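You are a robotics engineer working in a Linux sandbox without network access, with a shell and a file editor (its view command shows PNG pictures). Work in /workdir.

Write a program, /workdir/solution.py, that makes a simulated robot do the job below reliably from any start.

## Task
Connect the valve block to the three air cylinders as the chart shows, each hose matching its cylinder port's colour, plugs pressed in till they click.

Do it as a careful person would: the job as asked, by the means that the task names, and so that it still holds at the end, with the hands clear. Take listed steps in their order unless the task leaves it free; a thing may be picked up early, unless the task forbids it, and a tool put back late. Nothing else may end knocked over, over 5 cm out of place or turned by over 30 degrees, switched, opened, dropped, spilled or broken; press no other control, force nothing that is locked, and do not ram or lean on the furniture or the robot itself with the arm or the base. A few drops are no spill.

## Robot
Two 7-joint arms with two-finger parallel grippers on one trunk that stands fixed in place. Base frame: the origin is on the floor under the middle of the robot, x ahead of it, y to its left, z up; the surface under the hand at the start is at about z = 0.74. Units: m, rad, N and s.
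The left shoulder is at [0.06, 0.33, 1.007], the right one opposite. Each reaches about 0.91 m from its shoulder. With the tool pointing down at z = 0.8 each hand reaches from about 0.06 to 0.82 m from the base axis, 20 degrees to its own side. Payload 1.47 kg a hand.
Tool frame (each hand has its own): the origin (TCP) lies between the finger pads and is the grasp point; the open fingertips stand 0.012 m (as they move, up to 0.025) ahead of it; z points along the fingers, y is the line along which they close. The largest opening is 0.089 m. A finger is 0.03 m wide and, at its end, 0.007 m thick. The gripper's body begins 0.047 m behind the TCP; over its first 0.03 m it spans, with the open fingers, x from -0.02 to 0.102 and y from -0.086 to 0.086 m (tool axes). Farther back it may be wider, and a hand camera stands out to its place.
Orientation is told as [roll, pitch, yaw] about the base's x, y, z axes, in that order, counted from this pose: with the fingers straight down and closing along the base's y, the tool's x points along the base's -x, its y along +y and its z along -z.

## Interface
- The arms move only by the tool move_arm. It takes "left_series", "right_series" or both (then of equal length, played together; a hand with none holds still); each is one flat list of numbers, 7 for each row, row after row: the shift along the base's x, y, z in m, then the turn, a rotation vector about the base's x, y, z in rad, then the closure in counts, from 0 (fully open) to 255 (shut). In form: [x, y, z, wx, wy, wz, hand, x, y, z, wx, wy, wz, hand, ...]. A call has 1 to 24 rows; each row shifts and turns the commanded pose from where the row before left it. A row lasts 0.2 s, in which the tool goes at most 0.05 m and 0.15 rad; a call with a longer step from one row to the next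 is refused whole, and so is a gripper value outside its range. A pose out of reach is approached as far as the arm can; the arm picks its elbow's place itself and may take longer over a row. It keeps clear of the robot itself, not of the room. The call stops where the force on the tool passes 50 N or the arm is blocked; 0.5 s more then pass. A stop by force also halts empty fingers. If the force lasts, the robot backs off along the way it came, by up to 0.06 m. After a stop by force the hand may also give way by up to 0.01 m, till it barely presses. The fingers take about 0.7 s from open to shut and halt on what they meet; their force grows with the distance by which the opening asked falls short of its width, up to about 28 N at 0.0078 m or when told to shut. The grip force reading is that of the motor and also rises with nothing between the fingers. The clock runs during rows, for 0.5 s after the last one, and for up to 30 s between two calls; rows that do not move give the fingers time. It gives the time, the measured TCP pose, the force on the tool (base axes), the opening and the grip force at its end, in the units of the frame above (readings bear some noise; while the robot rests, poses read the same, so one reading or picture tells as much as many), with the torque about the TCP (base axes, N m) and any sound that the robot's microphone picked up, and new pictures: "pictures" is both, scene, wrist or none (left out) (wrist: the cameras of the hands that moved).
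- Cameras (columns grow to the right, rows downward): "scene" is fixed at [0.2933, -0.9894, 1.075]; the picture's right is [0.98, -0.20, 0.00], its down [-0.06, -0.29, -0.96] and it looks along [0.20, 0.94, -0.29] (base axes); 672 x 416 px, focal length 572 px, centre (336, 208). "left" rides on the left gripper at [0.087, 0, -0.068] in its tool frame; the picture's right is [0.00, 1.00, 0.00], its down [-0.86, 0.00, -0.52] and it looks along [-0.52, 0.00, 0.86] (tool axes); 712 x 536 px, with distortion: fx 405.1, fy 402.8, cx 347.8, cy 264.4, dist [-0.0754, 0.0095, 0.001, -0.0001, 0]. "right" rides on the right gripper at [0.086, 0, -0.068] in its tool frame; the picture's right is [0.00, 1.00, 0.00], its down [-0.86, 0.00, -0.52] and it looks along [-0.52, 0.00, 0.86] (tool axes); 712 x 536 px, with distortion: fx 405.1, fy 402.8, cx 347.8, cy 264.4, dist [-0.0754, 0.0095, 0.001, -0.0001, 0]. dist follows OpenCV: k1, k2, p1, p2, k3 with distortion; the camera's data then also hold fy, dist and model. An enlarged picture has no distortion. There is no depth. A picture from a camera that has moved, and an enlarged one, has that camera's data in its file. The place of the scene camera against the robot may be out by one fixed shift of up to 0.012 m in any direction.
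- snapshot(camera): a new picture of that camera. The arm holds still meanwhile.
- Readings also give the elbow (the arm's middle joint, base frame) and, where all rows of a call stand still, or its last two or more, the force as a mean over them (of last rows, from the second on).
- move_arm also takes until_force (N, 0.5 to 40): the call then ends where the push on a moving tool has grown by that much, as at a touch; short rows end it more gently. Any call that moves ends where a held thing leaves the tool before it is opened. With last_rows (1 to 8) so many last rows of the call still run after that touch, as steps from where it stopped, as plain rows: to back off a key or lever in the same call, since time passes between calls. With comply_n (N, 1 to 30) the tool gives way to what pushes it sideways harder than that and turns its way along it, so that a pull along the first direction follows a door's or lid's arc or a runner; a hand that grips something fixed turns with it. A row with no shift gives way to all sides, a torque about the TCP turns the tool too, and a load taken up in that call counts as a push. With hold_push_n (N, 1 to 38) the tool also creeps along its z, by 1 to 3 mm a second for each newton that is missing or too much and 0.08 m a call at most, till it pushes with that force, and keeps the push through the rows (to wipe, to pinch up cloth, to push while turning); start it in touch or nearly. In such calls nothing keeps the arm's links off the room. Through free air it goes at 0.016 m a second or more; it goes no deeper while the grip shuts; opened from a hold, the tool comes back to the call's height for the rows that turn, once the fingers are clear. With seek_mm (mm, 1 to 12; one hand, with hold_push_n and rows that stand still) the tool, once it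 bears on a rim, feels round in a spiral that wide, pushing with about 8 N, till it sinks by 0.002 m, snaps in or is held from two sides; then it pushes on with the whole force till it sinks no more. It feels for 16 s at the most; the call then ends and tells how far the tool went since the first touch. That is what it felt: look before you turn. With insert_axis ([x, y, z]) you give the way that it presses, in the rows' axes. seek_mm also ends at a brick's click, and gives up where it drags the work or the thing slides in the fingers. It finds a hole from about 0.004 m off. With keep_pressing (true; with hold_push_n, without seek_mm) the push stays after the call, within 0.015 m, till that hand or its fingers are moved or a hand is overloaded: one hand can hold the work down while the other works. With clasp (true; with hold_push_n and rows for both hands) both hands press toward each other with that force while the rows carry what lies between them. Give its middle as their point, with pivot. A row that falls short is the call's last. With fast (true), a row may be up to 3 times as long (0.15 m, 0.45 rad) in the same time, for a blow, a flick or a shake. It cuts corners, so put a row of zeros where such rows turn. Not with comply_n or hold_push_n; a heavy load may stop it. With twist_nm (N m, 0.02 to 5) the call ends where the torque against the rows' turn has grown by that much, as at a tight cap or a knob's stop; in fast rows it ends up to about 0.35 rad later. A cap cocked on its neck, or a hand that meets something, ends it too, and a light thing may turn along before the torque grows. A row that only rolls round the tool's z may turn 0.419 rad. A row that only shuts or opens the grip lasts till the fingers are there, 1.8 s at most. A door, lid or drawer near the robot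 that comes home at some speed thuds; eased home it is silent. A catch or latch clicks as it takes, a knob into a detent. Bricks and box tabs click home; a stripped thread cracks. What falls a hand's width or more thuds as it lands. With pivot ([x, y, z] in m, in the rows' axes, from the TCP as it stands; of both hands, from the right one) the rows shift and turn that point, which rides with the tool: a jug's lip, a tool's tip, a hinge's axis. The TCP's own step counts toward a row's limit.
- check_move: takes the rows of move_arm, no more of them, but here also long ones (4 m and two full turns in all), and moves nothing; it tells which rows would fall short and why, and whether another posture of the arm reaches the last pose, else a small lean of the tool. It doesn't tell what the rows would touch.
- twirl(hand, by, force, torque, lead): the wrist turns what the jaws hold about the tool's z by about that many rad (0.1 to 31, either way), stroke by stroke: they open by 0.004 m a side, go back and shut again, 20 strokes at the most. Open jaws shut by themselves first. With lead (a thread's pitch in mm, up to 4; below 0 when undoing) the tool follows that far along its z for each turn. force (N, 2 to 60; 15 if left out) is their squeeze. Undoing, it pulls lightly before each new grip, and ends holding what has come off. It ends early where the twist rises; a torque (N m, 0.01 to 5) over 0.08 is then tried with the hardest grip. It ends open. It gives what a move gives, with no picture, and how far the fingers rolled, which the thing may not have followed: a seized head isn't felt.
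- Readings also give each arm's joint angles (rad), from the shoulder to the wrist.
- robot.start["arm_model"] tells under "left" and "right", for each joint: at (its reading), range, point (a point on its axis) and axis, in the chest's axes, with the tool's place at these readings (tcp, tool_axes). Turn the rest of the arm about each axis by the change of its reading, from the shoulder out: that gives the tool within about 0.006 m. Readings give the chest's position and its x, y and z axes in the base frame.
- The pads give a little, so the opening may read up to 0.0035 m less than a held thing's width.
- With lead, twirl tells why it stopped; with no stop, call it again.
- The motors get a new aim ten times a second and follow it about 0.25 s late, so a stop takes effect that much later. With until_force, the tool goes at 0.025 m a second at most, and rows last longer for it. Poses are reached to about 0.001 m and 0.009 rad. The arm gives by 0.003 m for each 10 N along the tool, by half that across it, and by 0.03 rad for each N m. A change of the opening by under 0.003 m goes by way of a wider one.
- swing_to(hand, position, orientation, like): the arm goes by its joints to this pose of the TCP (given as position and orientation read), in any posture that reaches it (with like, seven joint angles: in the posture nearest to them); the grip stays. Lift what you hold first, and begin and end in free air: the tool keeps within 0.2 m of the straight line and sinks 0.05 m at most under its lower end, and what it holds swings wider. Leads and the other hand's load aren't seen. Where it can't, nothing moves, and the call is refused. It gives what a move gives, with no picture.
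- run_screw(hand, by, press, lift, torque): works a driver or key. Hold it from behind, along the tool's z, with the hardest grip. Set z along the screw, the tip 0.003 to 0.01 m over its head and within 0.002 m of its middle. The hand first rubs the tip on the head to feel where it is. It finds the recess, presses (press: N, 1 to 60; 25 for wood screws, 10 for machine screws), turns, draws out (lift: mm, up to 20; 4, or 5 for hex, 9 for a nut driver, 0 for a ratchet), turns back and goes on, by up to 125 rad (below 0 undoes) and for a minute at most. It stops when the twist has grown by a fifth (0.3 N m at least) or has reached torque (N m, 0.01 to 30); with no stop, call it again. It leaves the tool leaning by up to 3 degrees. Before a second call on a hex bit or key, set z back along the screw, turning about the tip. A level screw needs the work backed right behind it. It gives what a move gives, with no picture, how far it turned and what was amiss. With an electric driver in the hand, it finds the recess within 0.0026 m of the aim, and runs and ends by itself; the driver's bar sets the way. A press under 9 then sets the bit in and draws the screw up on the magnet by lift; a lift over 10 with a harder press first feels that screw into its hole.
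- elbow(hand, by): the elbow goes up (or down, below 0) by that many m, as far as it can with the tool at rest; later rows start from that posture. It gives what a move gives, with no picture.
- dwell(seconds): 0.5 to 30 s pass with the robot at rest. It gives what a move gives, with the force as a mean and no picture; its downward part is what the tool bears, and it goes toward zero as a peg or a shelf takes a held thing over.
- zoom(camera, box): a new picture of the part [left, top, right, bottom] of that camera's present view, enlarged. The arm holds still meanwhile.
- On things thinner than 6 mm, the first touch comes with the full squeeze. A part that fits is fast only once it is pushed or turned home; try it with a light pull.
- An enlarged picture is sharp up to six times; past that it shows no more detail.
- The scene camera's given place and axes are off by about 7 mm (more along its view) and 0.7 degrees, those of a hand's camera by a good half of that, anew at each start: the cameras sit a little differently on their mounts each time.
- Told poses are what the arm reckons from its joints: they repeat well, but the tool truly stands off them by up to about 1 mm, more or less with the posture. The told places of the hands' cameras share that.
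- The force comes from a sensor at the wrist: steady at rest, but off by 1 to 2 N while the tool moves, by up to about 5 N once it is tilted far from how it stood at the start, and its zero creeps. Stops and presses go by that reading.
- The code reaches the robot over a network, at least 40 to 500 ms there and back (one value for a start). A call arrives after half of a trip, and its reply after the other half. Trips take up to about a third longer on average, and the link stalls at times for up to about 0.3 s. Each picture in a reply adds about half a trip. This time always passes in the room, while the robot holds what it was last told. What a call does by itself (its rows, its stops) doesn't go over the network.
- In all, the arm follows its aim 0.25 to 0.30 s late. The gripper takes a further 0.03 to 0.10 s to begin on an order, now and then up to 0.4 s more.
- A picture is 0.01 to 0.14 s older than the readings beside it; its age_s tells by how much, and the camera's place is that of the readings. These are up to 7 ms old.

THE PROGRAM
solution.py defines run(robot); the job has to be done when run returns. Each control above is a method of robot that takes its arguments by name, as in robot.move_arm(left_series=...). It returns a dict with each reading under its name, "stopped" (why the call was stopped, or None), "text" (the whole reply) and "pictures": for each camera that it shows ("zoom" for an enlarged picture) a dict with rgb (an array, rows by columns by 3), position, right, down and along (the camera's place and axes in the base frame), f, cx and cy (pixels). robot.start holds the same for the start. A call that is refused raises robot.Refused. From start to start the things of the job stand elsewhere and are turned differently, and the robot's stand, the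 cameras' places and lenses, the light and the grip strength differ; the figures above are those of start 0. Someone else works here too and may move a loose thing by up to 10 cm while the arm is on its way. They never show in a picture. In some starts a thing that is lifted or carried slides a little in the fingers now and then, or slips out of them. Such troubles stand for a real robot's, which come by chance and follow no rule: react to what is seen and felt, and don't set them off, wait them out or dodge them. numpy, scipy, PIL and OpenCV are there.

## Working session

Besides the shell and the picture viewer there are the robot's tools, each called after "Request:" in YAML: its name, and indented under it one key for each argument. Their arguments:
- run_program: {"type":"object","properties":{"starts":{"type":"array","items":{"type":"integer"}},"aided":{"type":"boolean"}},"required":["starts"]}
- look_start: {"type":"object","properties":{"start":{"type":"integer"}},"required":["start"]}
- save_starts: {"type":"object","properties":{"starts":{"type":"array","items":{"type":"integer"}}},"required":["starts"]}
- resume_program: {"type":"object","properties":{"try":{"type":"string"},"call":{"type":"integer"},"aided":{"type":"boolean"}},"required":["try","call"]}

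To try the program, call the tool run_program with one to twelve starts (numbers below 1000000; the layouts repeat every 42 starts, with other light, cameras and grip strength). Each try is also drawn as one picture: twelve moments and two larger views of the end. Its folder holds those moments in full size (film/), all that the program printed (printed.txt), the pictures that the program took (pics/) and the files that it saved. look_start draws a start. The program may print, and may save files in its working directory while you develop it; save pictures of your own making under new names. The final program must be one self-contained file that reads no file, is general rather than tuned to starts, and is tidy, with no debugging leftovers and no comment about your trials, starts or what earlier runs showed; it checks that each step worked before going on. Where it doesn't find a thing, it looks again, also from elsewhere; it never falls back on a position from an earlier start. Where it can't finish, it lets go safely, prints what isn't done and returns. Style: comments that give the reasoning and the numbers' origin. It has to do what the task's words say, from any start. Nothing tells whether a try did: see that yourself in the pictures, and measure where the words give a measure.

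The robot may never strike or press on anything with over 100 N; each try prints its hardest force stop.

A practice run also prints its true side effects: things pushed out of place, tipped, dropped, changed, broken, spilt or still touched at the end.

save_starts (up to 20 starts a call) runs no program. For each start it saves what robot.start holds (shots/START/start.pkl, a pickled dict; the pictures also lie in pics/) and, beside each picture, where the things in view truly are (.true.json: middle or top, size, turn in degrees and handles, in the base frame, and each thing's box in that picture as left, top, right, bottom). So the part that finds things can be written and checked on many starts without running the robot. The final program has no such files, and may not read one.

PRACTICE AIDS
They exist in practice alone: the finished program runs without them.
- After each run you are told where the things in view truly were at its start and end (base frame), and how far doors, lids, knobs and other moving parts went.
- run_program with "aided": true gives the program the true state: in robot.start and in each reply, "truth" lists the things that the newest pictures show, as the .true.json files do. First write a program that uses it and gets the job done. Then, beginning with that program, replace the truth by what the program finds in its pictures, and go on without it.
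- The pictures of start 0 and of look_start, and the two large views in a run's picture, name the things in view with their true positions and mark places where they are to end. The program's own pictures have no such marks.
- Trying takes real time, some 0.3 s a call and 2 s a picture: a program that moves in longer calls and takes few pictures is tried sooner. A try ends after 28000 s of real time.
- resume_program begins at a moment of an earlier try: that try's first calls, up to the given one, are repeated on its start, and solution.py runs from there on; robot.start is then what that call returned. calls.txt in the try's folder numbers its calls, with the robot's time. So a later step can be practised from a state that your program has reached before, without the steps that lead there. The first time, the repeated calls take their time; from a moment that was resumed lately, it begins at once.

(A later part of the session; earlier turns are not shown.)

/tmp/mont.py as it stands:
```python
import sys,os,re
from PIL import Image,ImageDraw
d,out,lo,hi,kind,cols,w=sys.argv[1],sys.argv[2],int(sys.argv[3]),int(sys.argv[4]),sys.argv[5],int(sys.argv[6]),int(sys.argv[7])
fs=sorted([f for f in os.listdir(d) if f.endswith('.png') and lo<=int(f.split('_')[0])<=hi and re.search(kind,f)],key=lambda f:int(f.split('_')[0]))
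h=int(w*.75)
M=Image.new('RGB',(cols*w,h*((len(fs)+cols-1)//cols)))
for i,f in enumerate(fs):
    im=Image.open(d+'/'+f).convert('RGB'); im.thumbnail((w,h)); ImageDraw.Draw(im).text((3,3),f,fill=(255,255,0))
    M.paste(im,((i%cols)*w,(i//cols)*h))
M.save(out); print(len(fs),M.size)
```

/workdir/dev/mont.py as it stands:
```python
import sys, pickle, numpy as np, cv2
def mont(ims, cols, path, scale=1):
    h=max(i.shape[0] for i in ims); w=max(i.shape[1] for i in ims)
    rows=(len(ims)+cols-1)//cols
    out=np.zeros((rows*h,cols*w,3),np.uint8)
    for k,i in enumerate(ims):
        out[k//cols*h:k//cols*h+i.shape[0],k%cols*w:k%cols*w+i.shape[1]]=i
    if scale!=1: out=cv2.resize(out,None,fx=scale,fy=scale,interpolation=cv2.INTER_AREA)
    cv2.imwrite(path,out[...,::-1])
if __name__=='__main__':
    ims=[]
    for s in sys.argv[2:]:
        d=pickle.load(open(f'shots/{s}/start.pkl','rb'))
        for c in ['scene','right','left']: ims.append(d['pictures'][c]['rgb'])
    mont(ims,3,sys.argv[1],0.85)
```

View /workdir/view/m85a.png

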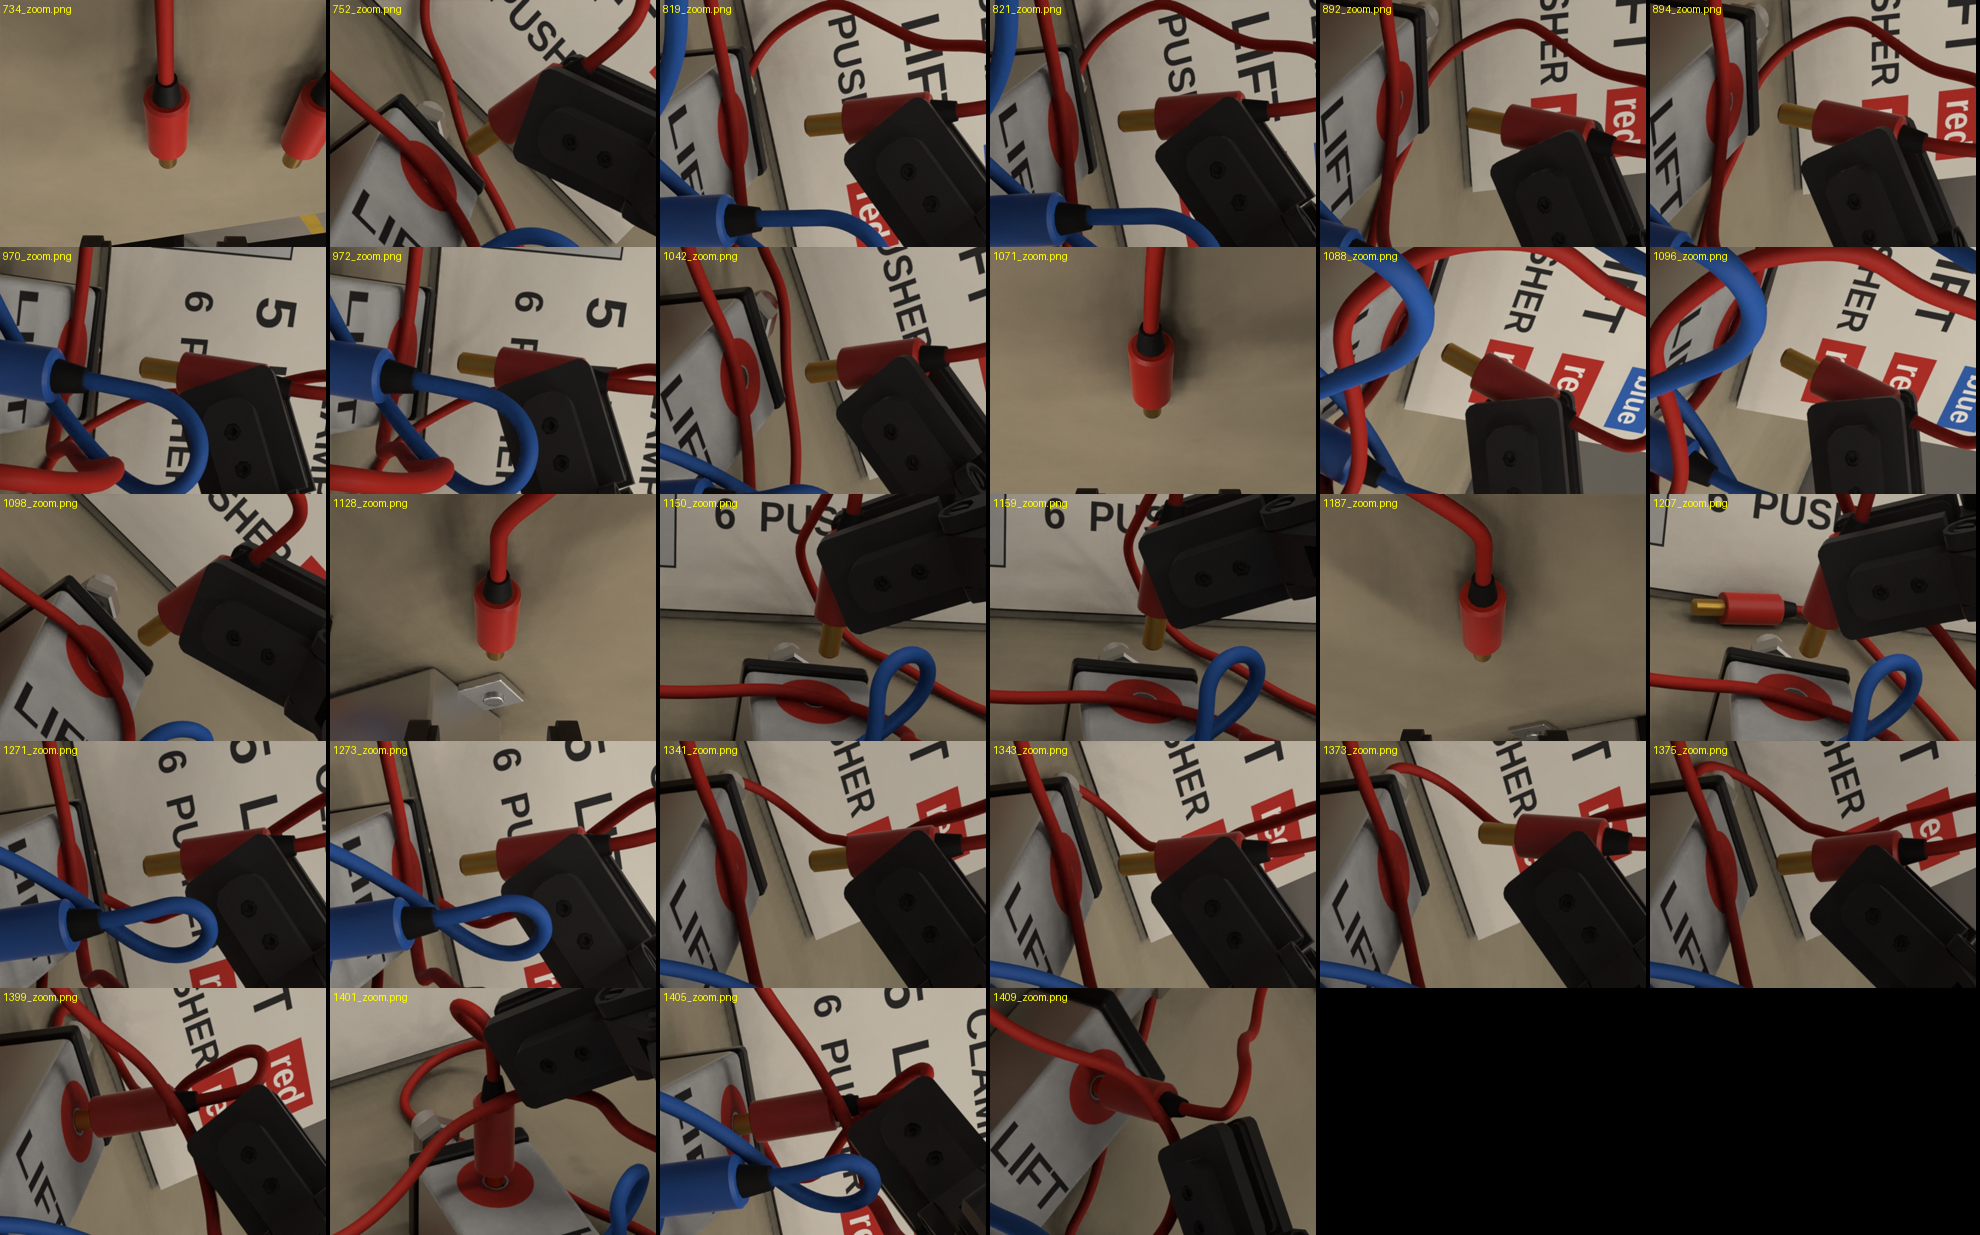

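View /workdir/view/m85b.png

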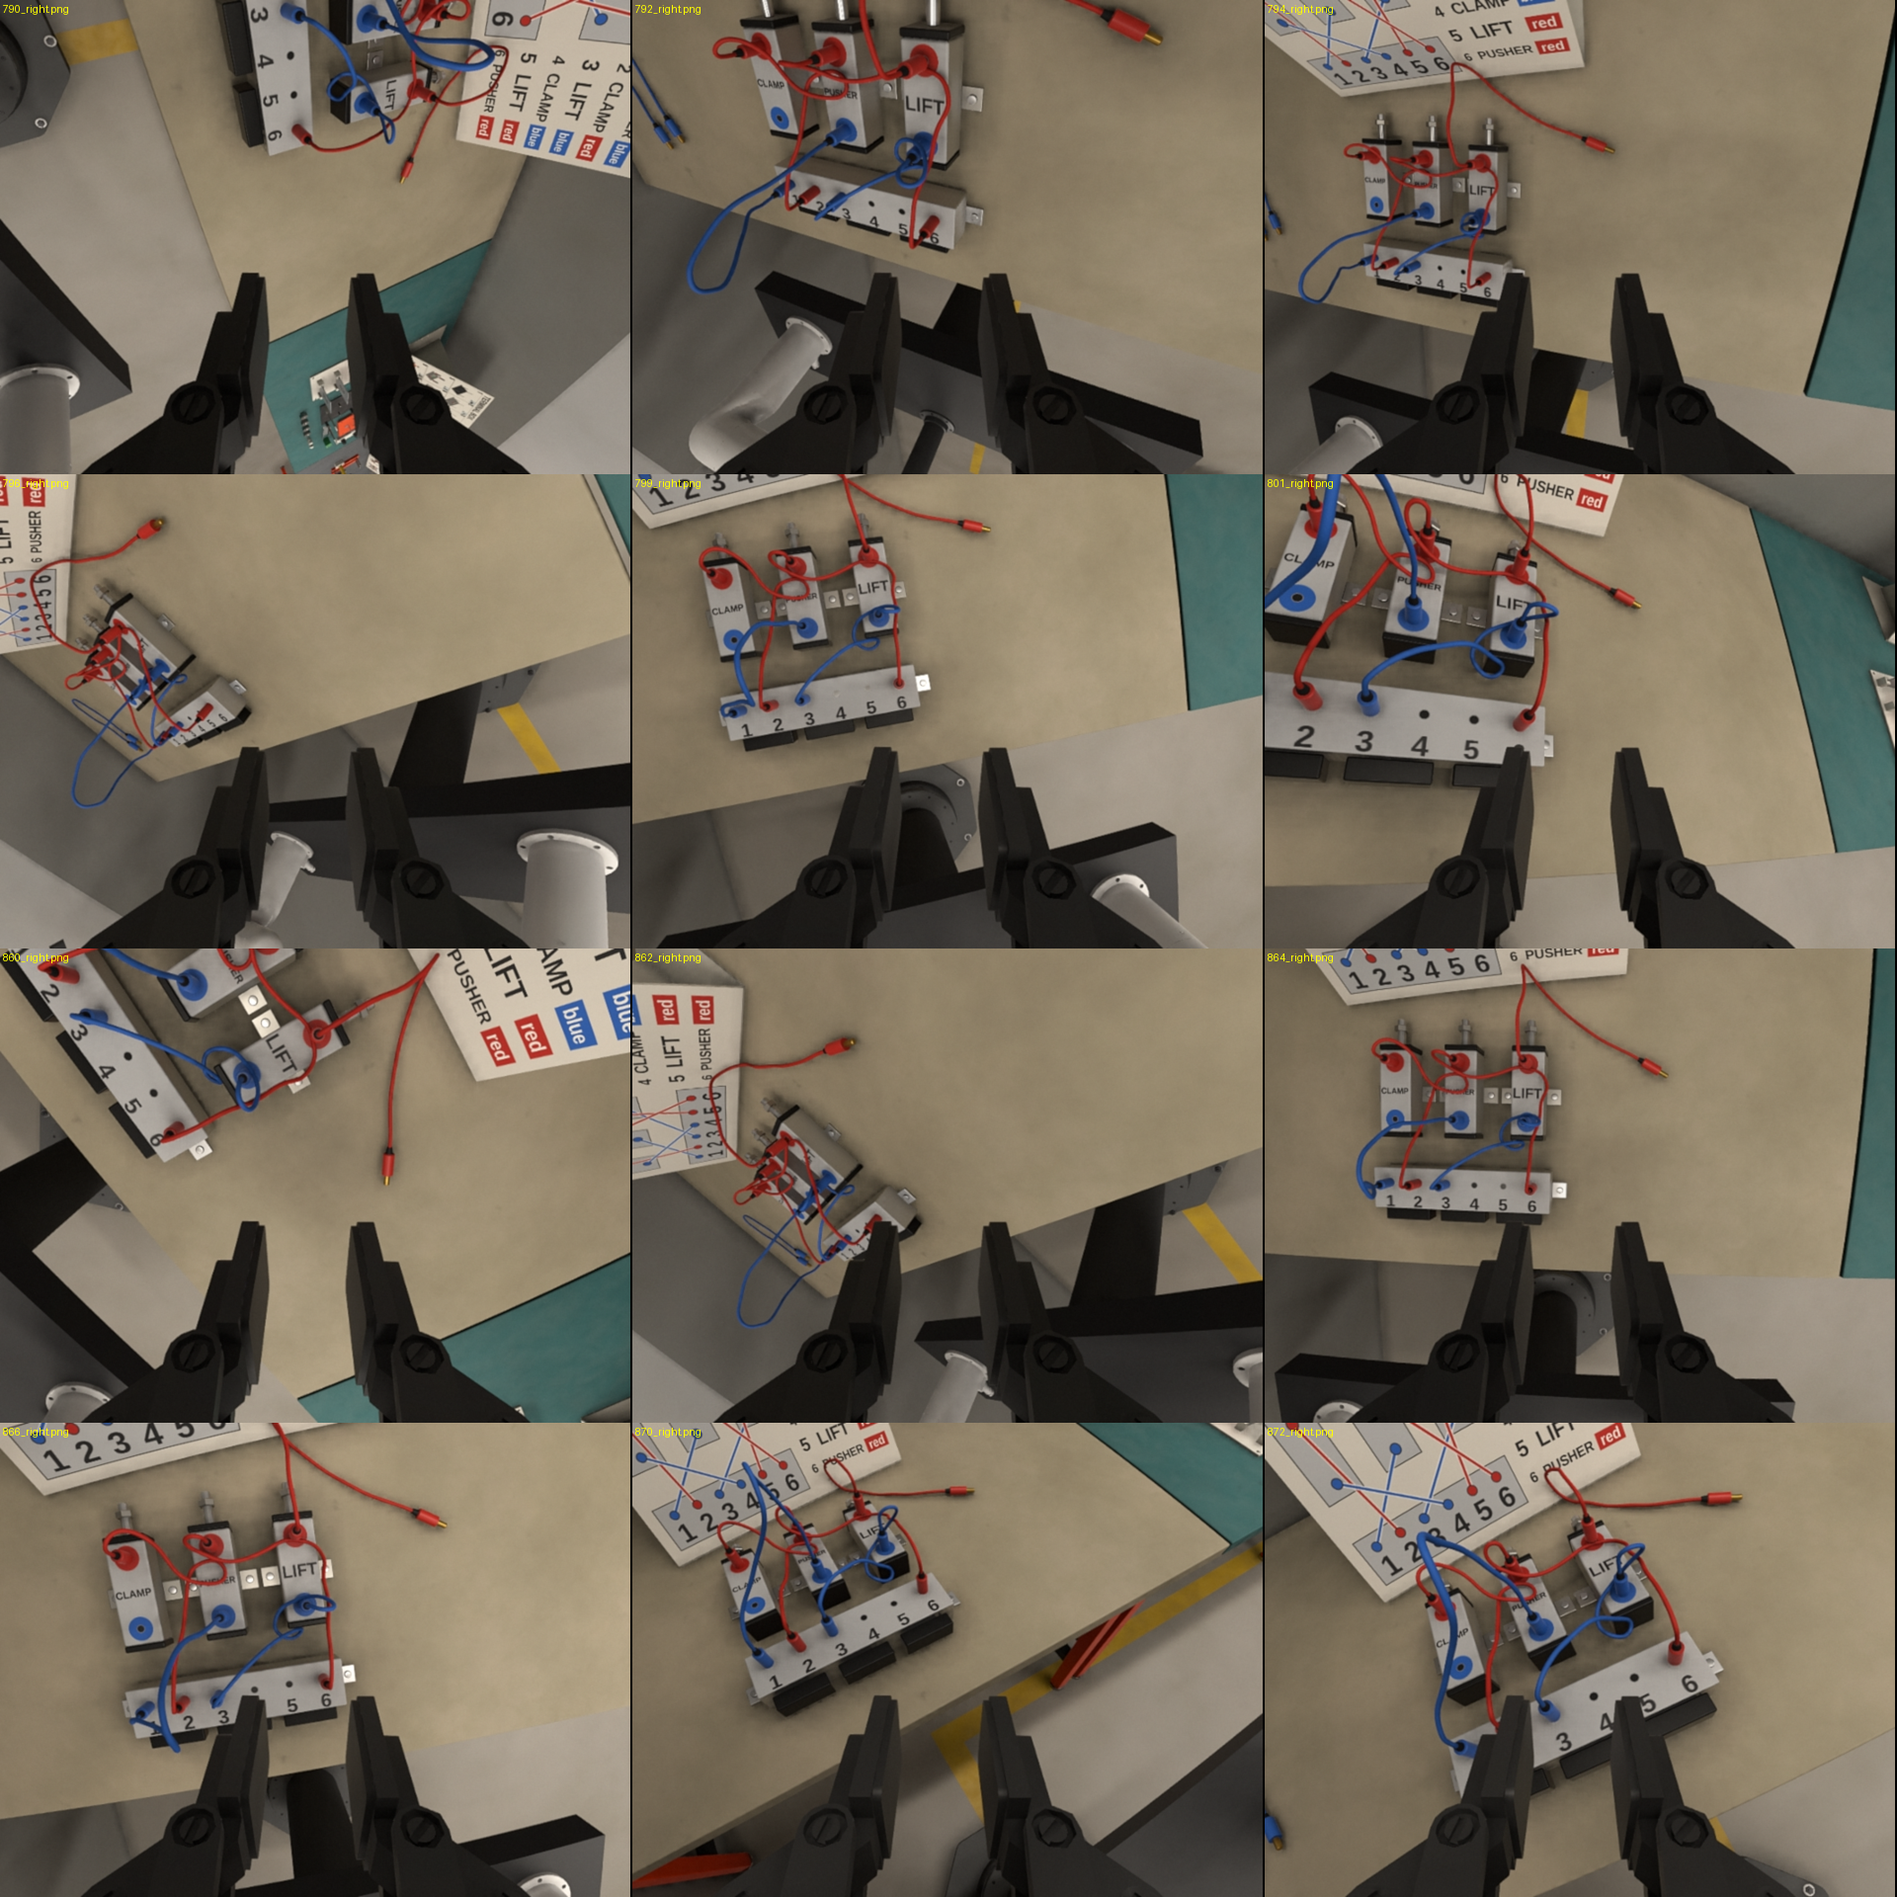

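```bash
cd /workdir; sed -n '759,792p' runs/039_start85/calls.txt | awk '{printf "%s:%.1f ", $1, $2-p; p=$2} END{print ""}'; sed -n '1300,1326p' runs/039_start85/calls.txt | awk '{printf "%s:%.1f ", $1, $2-p; p=$2} END{print ""}'; cat mk.sh 2>/dev/null || cat dev/mk.sh; ls dev dev/p | head -120; python3 /tmp/mont.py runs/039_start85/pics view/m85c.png 1410 1800 zoom 8 240; python3 /tmp/mont.py runs/039_start64/pics view/m64a.png 900 1800 zoom 10 196
```

```text
759:1731.1 760:0.2 761:1.3 762:0.9 763:0.9 764:0.9 765:0.9 766:0.9 767:0.9 768:0.9 769:0.9 770:0.9 771:0.9 772:0.9 773:1.0 774:0.9 775:1.9 776:1.2 777:1.2 778:0.9 779:0.9 780:1.0 781:0.8 782:0.9 783:0.9 784:0.9 785:0.9 786:0.9 787:0.9 788:1.6 789:1.3 790:5.4 791:3.1 792:2.5 
1300:2874.1 1301:0.2 1302:1.7 1303:5.8 1304:1.1 1305:0.9 1306:0.9 1307:1.0 1308:0.9 1309:0.9 1310:0.9 1311:0.9 1312:0.9 1313:0.9 1314:0.9 1315:0.9 1316:0.9 1317:0.8 1318:2.0 1319:1.2 1320:1.1 1321:0.9 1322:0.8 1323:1.7 1324:1.2 1325:0.2 1326:4.1 
#!/bin/bash
# mk.sh [LIMIT]: development build with logging
cd /workdir/dev; cat p/[a-h]_*.py > core.py; (cat core.py; echo; echo "LIMIT=${1:-70}"; cat log.py) > ../solution.py; python3 -m pyflakes core.py 2>/dev/null; python3 -c "import ast;ast.parse(open('/workdir/solution.py').read())"; wc -l core.py
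dev:
a1.txt
a2.txt
ba.py
cam.py
core.py
core_before_wrap.py
core_v022.py
e1.py
e2.py
e3.py
e4.py
e5.py
e6.py
e7.py
exp_head.py
fake.py
felt.npy
final_v039.py
geo.py
gr.py
kin.py
kin2.py
lg.sh
lib0.py
log.py
m.py
mk.sh
mont.py
o0.txt
o1.txt
off.py
off_old.py
p
p_old
p_v017
p_v022
p_v023
p_v023b
p_v027
p_v034
p_v035
p_v037
p_v038
p_v039
pp.py
reach.py
rs.py
sm.sh
sw.py
t1.py
t10.py
t11.py
t12.py
t13.py
t14.py
t15.py
t16.py
t17.py
t18.py
t19.py
t2.py
t20.py
t21.py
t22.py
t23.py
t24.py
t25.py
t26.py
t27.py
t28.py
t29.py
t3.py
t30.py
t31.py
t32.py
t33.py
t34.py
t35.py
t36.py
t37.py
t38.py
t39.py
t4.py
t40.py
t41.py
t42.py
t43.py
t44.py
t45.py
t46.py
t47.py
t48.py
t5.py
t50.py
t51.py
t52.py
t53.py
t54.py
t6.py
t7.py
t8.py
t9.py
top.py
w0.pkl
w1.pkl
watch.pkl
x.py
x1.py
x2.py
x3.py
x4.py
x5.py

dev/p:
a_head.py
b_view.py
c_room.py
d_arm.py
e_survey.py
42 (1920, 1080)
47 (1960, 735)
```

View /workdir/view/m85c.png

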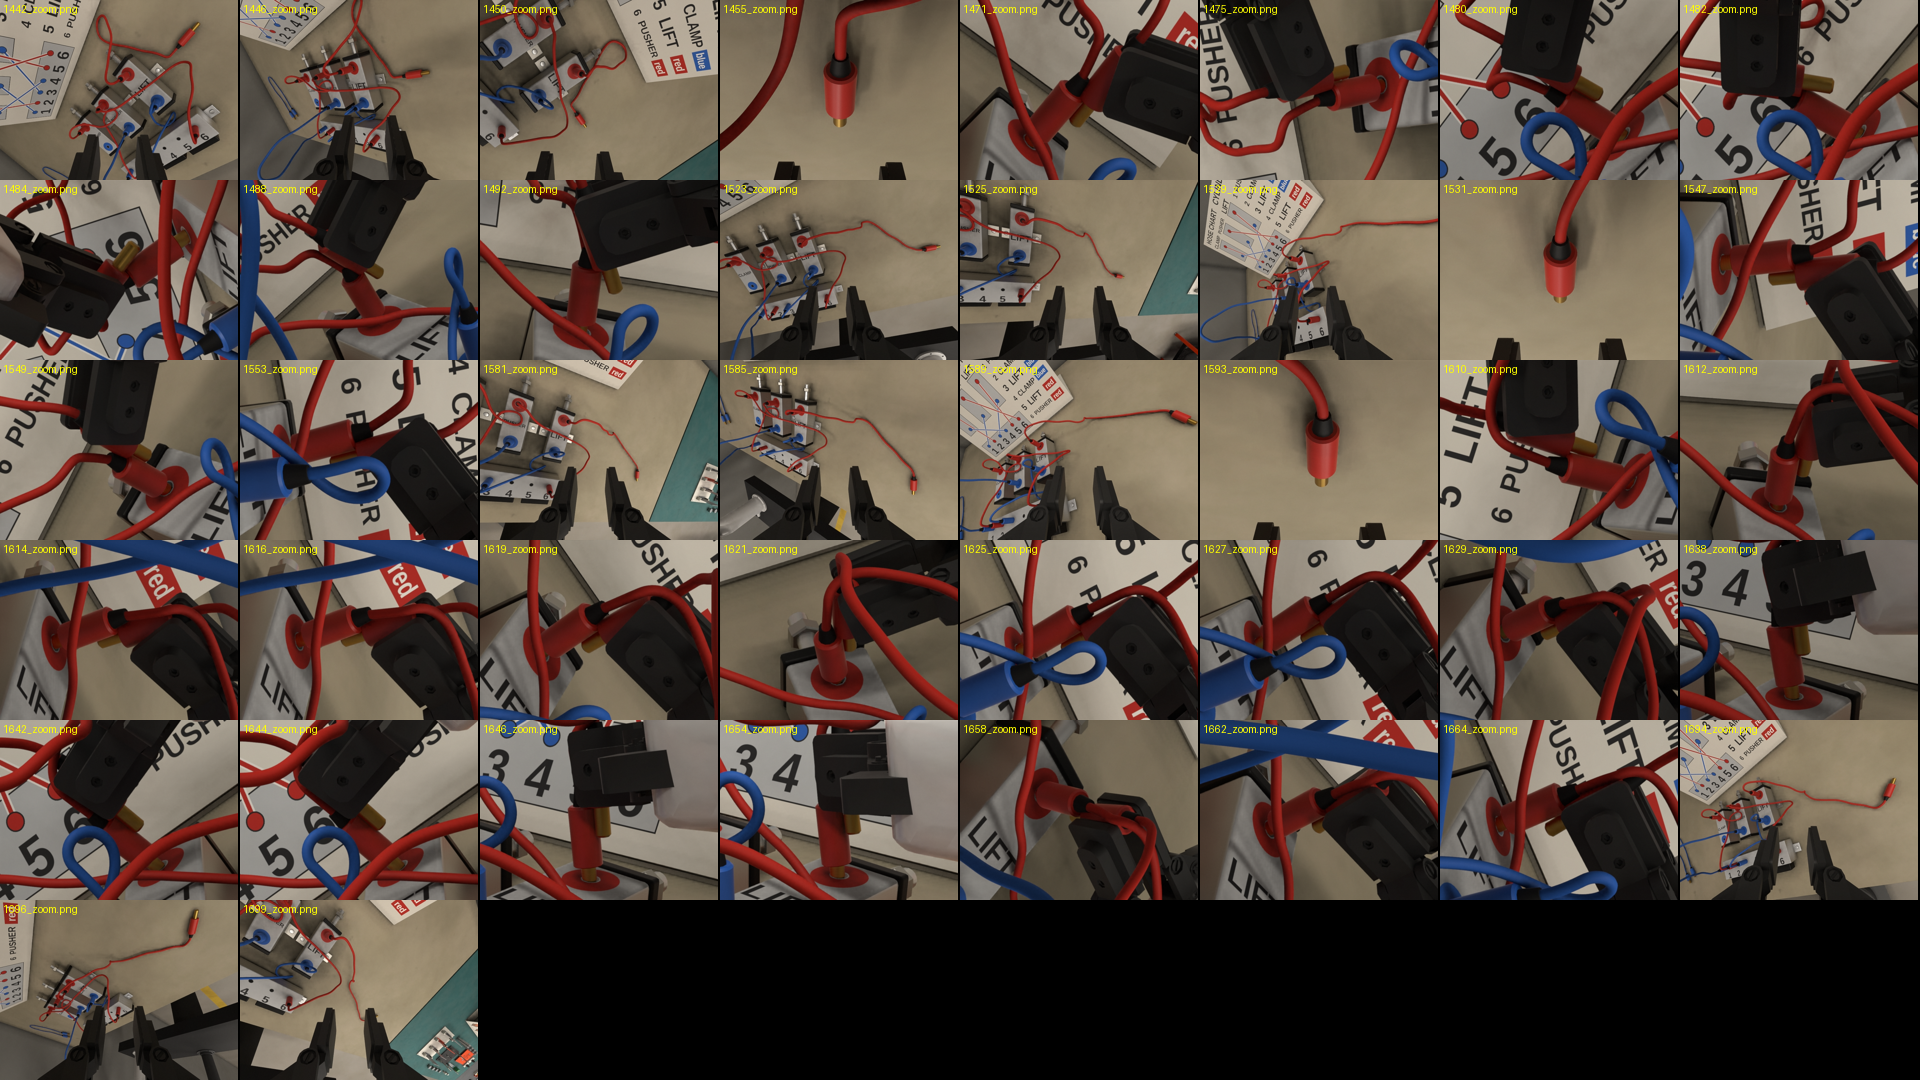

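View /workdir/view/m64a.png

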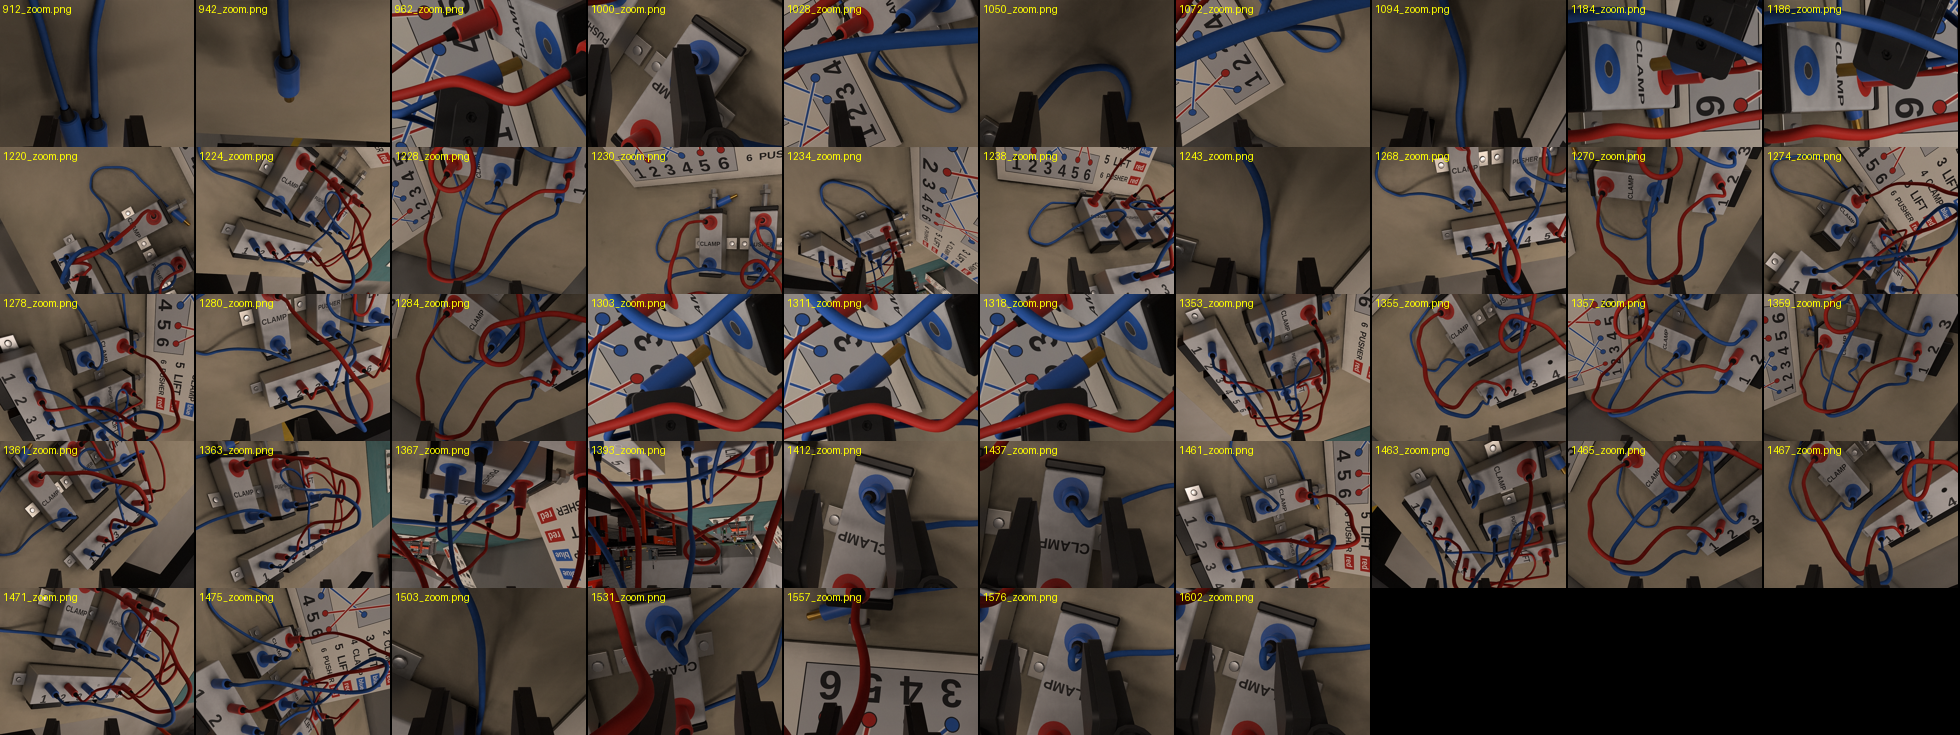

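```bash
cd /workdir; cmp solution.py dev/final_v039.py && echo same; diff <(cat dev/p_v038/[a-h]_*.py) <(cat dev/p_v039/[a-h]_*.py) | head -150; sed -n 1084,1186p solution.py
```

```text
same
325c325,326
<             solids += [box_planes(low - 0.001, high + 0.001, *pose) for low, high in hand_boxes(width)]
---
>             solids += [box_planes(low - 0.001, high + 0.001, *pose)
>                        for low, high in hand_boxes(width)]
345c346,347
<         return 200 * np.maximum(near, 0).max(1) + 150 * np.maximum(within, 0).max(1) * any(self.posts.flat)
---
>         return (200 * np.maximum(near, 0).max(1)
>                 + 150 * np.maximum(within, 0).max(1) * any(self.posts.flat))
354a357
>         self.pops = 0                       # plugs heard to leave a port, and not yet known which
361a365
>         self.pops += len(re.findall(r"\bpop\b", " ".join(re.findall("heard:.*", reply["text"]))))
373c377
<     # Where a hose can hang, in the tool frame: the fingers, the block on the hand's back, the camera.
---
>     # Where a hose can hang, in the tool frame: fingers, block on the hand's back, camera.
479c483,484
<         legs = [np.linspace(a, b, 2 + int(np.abs(b - a).max() / 0.05)) for a, b in zip(path, path[1:])]
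---
>         legs = [np.linspace(a, b, 2 + int(np.abs(b - a).max() / 0.05))
>                 for a, b in zip(path, path[1:])]
506c511,512
<             solved = (self.solve((corner, turn(tilt * outward) @ axes), seed) for tilt in (0, .4, .8))
---
>             solved = (self.solve((corner, turn(tilt * outward) @ axes), seed)
>                       for tilt in (0, .4, .8))
632c638,639
<                     path.append(self.solve((ports + distance * way - turned @ hook, turned), path[-1]))
---
>                     pose = ports + distance * way - turned @ hook, turned
>                     path.append(self.solve(pose, path[-1]))
944,945c951,952
<                       -cell * room.axes[:, 1], -cell * room.axes[:, 0], (105, 60)) for view in views]
<                 for k in range(3)]
---
>                       -cell * room.axes[:, 1], -cell * room.axes[:, 0], (105, 60))
>                  for view in views] for k in range(3)]
1004c1011,1012
< BARREL_SIDE = [(14.3, 5.2, -4.4), (41.7, 5.2, 4.4)] + [(behind, 7, 0) for behind in range(16, 41, 6)]
---
> BARREL_SIDE = ([(14.3, 5.2, -4.4), (41.7, 5.2, 4.4)]
>                + [(behind, 7, 0) for behind in range(16, 41, 6)])
1133c1141,1142
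<         peaks = np.argwhere((thickness >= cv2.dilate(thickness, np.ones((5, 5)))) & (thickness > 3.2))
---
>         peaks = np.argwhere((thickness >= cv2.dilate(thickness, np.ones((5, 5))))
>                             & (thickness > 3.2))
1149c1158,1159
<         plug = fit_plug(views, Plug(colour, spots[0] + Plug.MIDDLE * Z, Z), sinking(room), 0.002, 50, 7)
---
>         plug = fit_plug(views, Plug(colour, spots[0] + Plug.MIDDLE * Z, Z),
>                         sinking(room), 0.002, 50, 7)
1296c1306,1307
<             cost, course = apart, np.concatenate([ends[0][1][:Trail.HALF], ends[1][1][:Trail.HALF][::-1]])
---
>             cost, course = apart, np.concatenate([ends[0][1][:Trail.HALF],
>                                                   ends[1][1][:Trail.HALF][::-1]])
1299,1300c1310,1312
<     totals = sorted(((sum(parts[pair][0] for pair in pairing) + 15 * max(len(pairing) - 3, 0), pairing)
<                      for pairing in pairings(list(range(len(plugs))))), key=lambda total: total[0])
---
>     totals = [(sum(parts[pair][0] for pair in pairing) + 15 * max(len(pairing) - 3, 0), pairing)
>               for pairing in pairings(list(range(len(plugs))))]
>     totals.sort(key=lambda total: total[0])
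1303c1315,1316
<                   min((total - least for total, pairing in totals if pair not in pairing), default=99))
---
>                   min((total - least for total, pairing in totals if pair not in pairing),
>                       default=99))
1323c1336,1337
< SEARCH = np.array([(0, 0, 0), (0, 2, 0), (0, -2, 0), (2, 0, 0), (-2, 0, 0), (0, 4, 0), (0, -4, 0)]) / 1000
---
> SEARCH = np.array([(0, 0, 0), (0, 2, 0), (0, -2, 0), (2, 0, 0), (-2, 0, 0),
>                    (0, 4, 0), (0, -4, 0)]) / 1000
1384c1398,1399
<             cost += angles[angle] + abs(axes[2, 1]) + 1.5 * creeping((position, axes), arm.room.hoses)
---
>             cost += (angles[angle] + abs(axes[2, 1])
>                      + 1.5 * creeping((position, axes), arm.room.hoses))
1430c1445,1446
<         brushed = sum((hand_gaps(pose, OPENING, soft[:, :3]).min(1) < 0.008).sum() for pose in poses)
---
>         brushed = sum((hand_gaps(pose, OPENING, soft[:, :3]).min(1) < 0.008).sum()
>                       for pose in poses)
1464c1480,1481
<             way, cost = about(Z, twist) @ unit(out), ((norm(out) - 0.27) / 0.05) ** 2 + abs(twist) / 60
---
>             way = about(Z, twist) @ unit(out)
>             cost = ((norm(out) - 0.27) / 0.05) ** 2 + abs(twist) / 60
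1471c1488,1489
<         places.append((cost + 80 * (0.06 - free) + 200 * (0.035 - clear) + 40 * max(stretch, 0), plug))
---
>         cost += 80 * (0.06 - free) + 200 * (0.035 - clear) + 40 * max(stretch, 0)
>         places.append((cost, plug))
1484,1485c1502,1503
<         link, self.room = Link(robot), Room()
<         left, right = Arm(link, self.room, "left"), Arm(link, self.room, "right")
---
>         self.link, self.room = Link(robot), Room()
>         left, right = (Arm(self.link, self.room, name) for name in ("left", "right"))
1491a1510
>         self.unlatched = None               # a port in which a plug was left without a click
1505c1524,1525
<         for (eye, target), arm, azimuth in itertools.product(sights, self.arms.values(), (0, 25, -25)):
---
>         for (eye, target), arm, azimuth in itertools.product(sights, self.arms.values(),
>                                                              (0, 25, -25)):
1525c1545,1546
<                                      for y in (0.05, 0.2, -0.1) for x in (0.52, 0.42)], find_fixture)
---
>                                      for y in (0.05, 0.2, -0.1) for x in (0.52, 0.42)],
>                                     find_fixture)
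1577c1598,1599
<         views = arm.tour(arm.viewpoints(np.concatenate([self.field(arm.side)] + known), 6, (.38, .52)))
---
>         views = arm.tour(arm.viewpoints(np.concatenate([self.field(arm.side)] + known),
>                                         6, (.38, .52)))
1582c1604,1605
<             self.note_empty_ports(views)
---
>             # Hoses can hide a plug, so one that has clicked is doubted only after a pop was heard.
>             self.note_empty_ports(views, self.seated if self.link.pops else [self.unlatched])
1587c1610,1611
<             unclear = [hose for hose in hoses if len(hose.plugs) < 2 or (hose.ports and hose.margin < 8)]
---
>             unclear = [hose for hose in hoses
>                        if len(hose.plugs) < 2 or (hose.ports and hose.margin < 8)]
1620c1644,1645
<         return [standing(self.room, colour, key) for key in self.seated if self.seated[key] == colour]
---
>         return [standing(self.room, colour, key)
>                 for key in self.seated if self.seated[key] == colour]
1622,1627c1647,1658
<     def note_empty_ports(self, views):
<         """A plug has come out again if it is not seen while the port's hole is."""
<         for key, colour in list(self.seated.items()):
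<             if rise_in_port(views, self.room, colour, key)[1] > 1.5 and sum(
<                     np.isfinite(port_pixel(view, key[0], self.room.ports[key])[0]) for view in views) > 1:
<                 self.note_empty(key)
---
>     def note_empty_ports(self, views, keys):
>         """Of these ports, one is empty again if its plug is not seen while its hole is.
> 
>         No more are taken to be so than pops were heard, or else one."""
>         empty = []
>         for key in self.seated.keys() & keys:
>             misfit = rise_in_port(views, self.room, self.seated[key], key)[1]
>             holes = (port_pixel(view, key[0], self.room.ports[key])[0] for view in views)


def standing(room, colour, key, rise=0.0):
    """A plug in that port, so far short of home."""
    return Plug(colour, room.ports[key] + (rise - PIN_L) * Z, -Z, key)


def rise_in_port(views, room, colour, key):
    """How far short of home the views put the plug in that port, and how badly that fits."""
    rises = np.arange(-0.001, 0.012, 0.0005)
    tips = standing(room, colour, key).tip + np.outer(rises, Z)
    misfit = mean_misfit(plug_misfit(views, colour, tips, 0 * tips - Z), 2.0)
    return rises[misfit.argmin()], misfit.min()


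def sleeve_rise(view, port, colour):
    """How far short of home a view from the side puts the plug in that port, or NaN.

    The black sleeve is a gap in the colour of barrel and hose. Seen from above, the near rims
    that bound it, 4 and 2.25 mm from the axis, appear lower than they are."""
    sight, heights = view.position - port - BARREL_L * Z, np.arange(0.016, 0.052, 0.0002)
    slope, points = sight[2] / norm(sight[:2]), port + np.outer(heights, Z)
    inside, light = view.inside(colour, points), view.sample(view.light, points)
    if slope < 1.3 and np.isfinite(inside).all() and inside.max() > 0:
        black = (inside < 0) & (light < 0.6 * np.median(light[inside > 0]))
        edges = np.flatnonzero(np.diff(inside < 0))
        for low, high in zip(edges, edges[1:]):
            lower, upper = heights[low] + 0.004 * slope, heights[high] + HOSE_R * slope
            # The colour bleeds into the black by about 0.6 mm on each side.
            if black[low:high].mean() > 0.7 and abs(upper - lower - SLEEVE_L + 0.0012) < 0.0016:
                return (lower + upper - SLEEVE_L) / 2 - BARREL_L
    return np.nan


def sleeve_rises(views, plugs):
    """For each plug (port, colour), the rises that the views show. Since most plugs are home,
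    what a view shows for most of them is its own error."""
    rises = np.array([[sleeve_rise(view, *plug) for plug in plugs] for view in views])
    rises = rises.reshape(len(views), len(plugs))
    for row in rises:
        if np.isfinite(row).sum() >= 4:
            row -= np.nanpercentile(row, 40)
    return [column[np.isfinite(column)] for column in rises.T]


def pin_seen(view, plug):
    """Whether the view shows brass where the plug's pin is, and whether it ought to."""
    brass = view.inside("brass", plug.at(np.array([.002, .006, .010])))
    from_behind = plug.way @ unit(plug.tip - view.position) > 0.85
    return (brass > 0).any(), np.isfinite(brass[1]) and not from_behind


def find_plugs(views, room, colour, seated):
    """The loose plugs of that colour: thick patches on which the views agree, with a brass pin."""
    spots = [np.zeros((0, 3))]
    for view in views:
        thickness = cv2.distanceTransform(view.mask(colour), cv2.DIST_L2, 5)
        peaks = np.argwhere((thickness >= cv2.dilate(thickness, np.ones((5, 5))))
                            & (thickness > 3.2))
        peaks = peaks[np.unique(peaks // 5, axis=0, return_index=True)[1], ::-1]
        points = view.at_height(peaks[:, None], np.arange(TABLE - 0.02, TABLE + 0.26, 0.002))
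        spots.append(points.reshape(-1, 3))
    spots = np.concatenate(spots)
    spots = spots[(np.abs(room.local(spots)[:, :2] - (0.15, 0)) < (0.4, 0.64)).all(1)]  # this table
    lack = np.clip(6.5 - 1000 * np.array([view.inside(colour, spots) for view in views]), 0, 5)
    score = mean_misfit(lack, 3.5)
    spots = spots[np.argsort(score)[:(score < 2.8).sum()]]
    spots = spots[room.gaps(spots) > 0.003]
    for plug in seated:
        spots = spots[norm(spots - plug.middle()) > 0.016]
    plugs = []
    for _ in range(30):
        if not len(spots):
            break
        plug = fit_plug(views, Plug(colour, spots[0] + Plug.MIDDLE * Z, Z),
                        sinking(room), 0.002, 50, 7)
        if plug.misfit < 2.5:
            plug = fit_plug(views, plug, sinking(room))
        taken = norm(spots - spots[0]) < 0.007
        shown, due = np.sum([pin_seen(view, plug) for view in views], 0)
        # A plug that stands on its pin between the cylinders shows that pin to hardly any view;
        # then three views have to agree on the barrel.
        barrel = sum(view.inside(colour, plug.middle()) > 0.003 for view in views)
        if plug.misfit < (1.7 if shown >= 2 else 1.3 if shown >= due // 2 and barrel >= 3 else 0):
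            plugs.append(plug)
            taken |= norm(spots[:, None] - plug.spheres()[2:6, :3]).min(1) < 0.011
        spots = spots[~taken]
    distinct = []
    for plug in sorted(plugs, key=lambda plug: plug.misfit):
        if not any(plug.overlaps(other) for other in seated + distinct):
            distinct.append(levelled(plug))
    return distinct


# ---------------------------------------------------------------- hoses

STEP = 0.006                    # a hose is followed in steps of this length
STIFFNESS = 5.0                 # the cost of one step's bend, per square radian
BENDS = np.array([(0, 0)] + [(size * np.cos(angle), size * np.sin(angle))
                             for size, count in ((0.1, 6), (0.22, 8), (0.42, 8), (0.8, 8))
                             for angle in np.arange(count) * 2 * np.pi / count])
```

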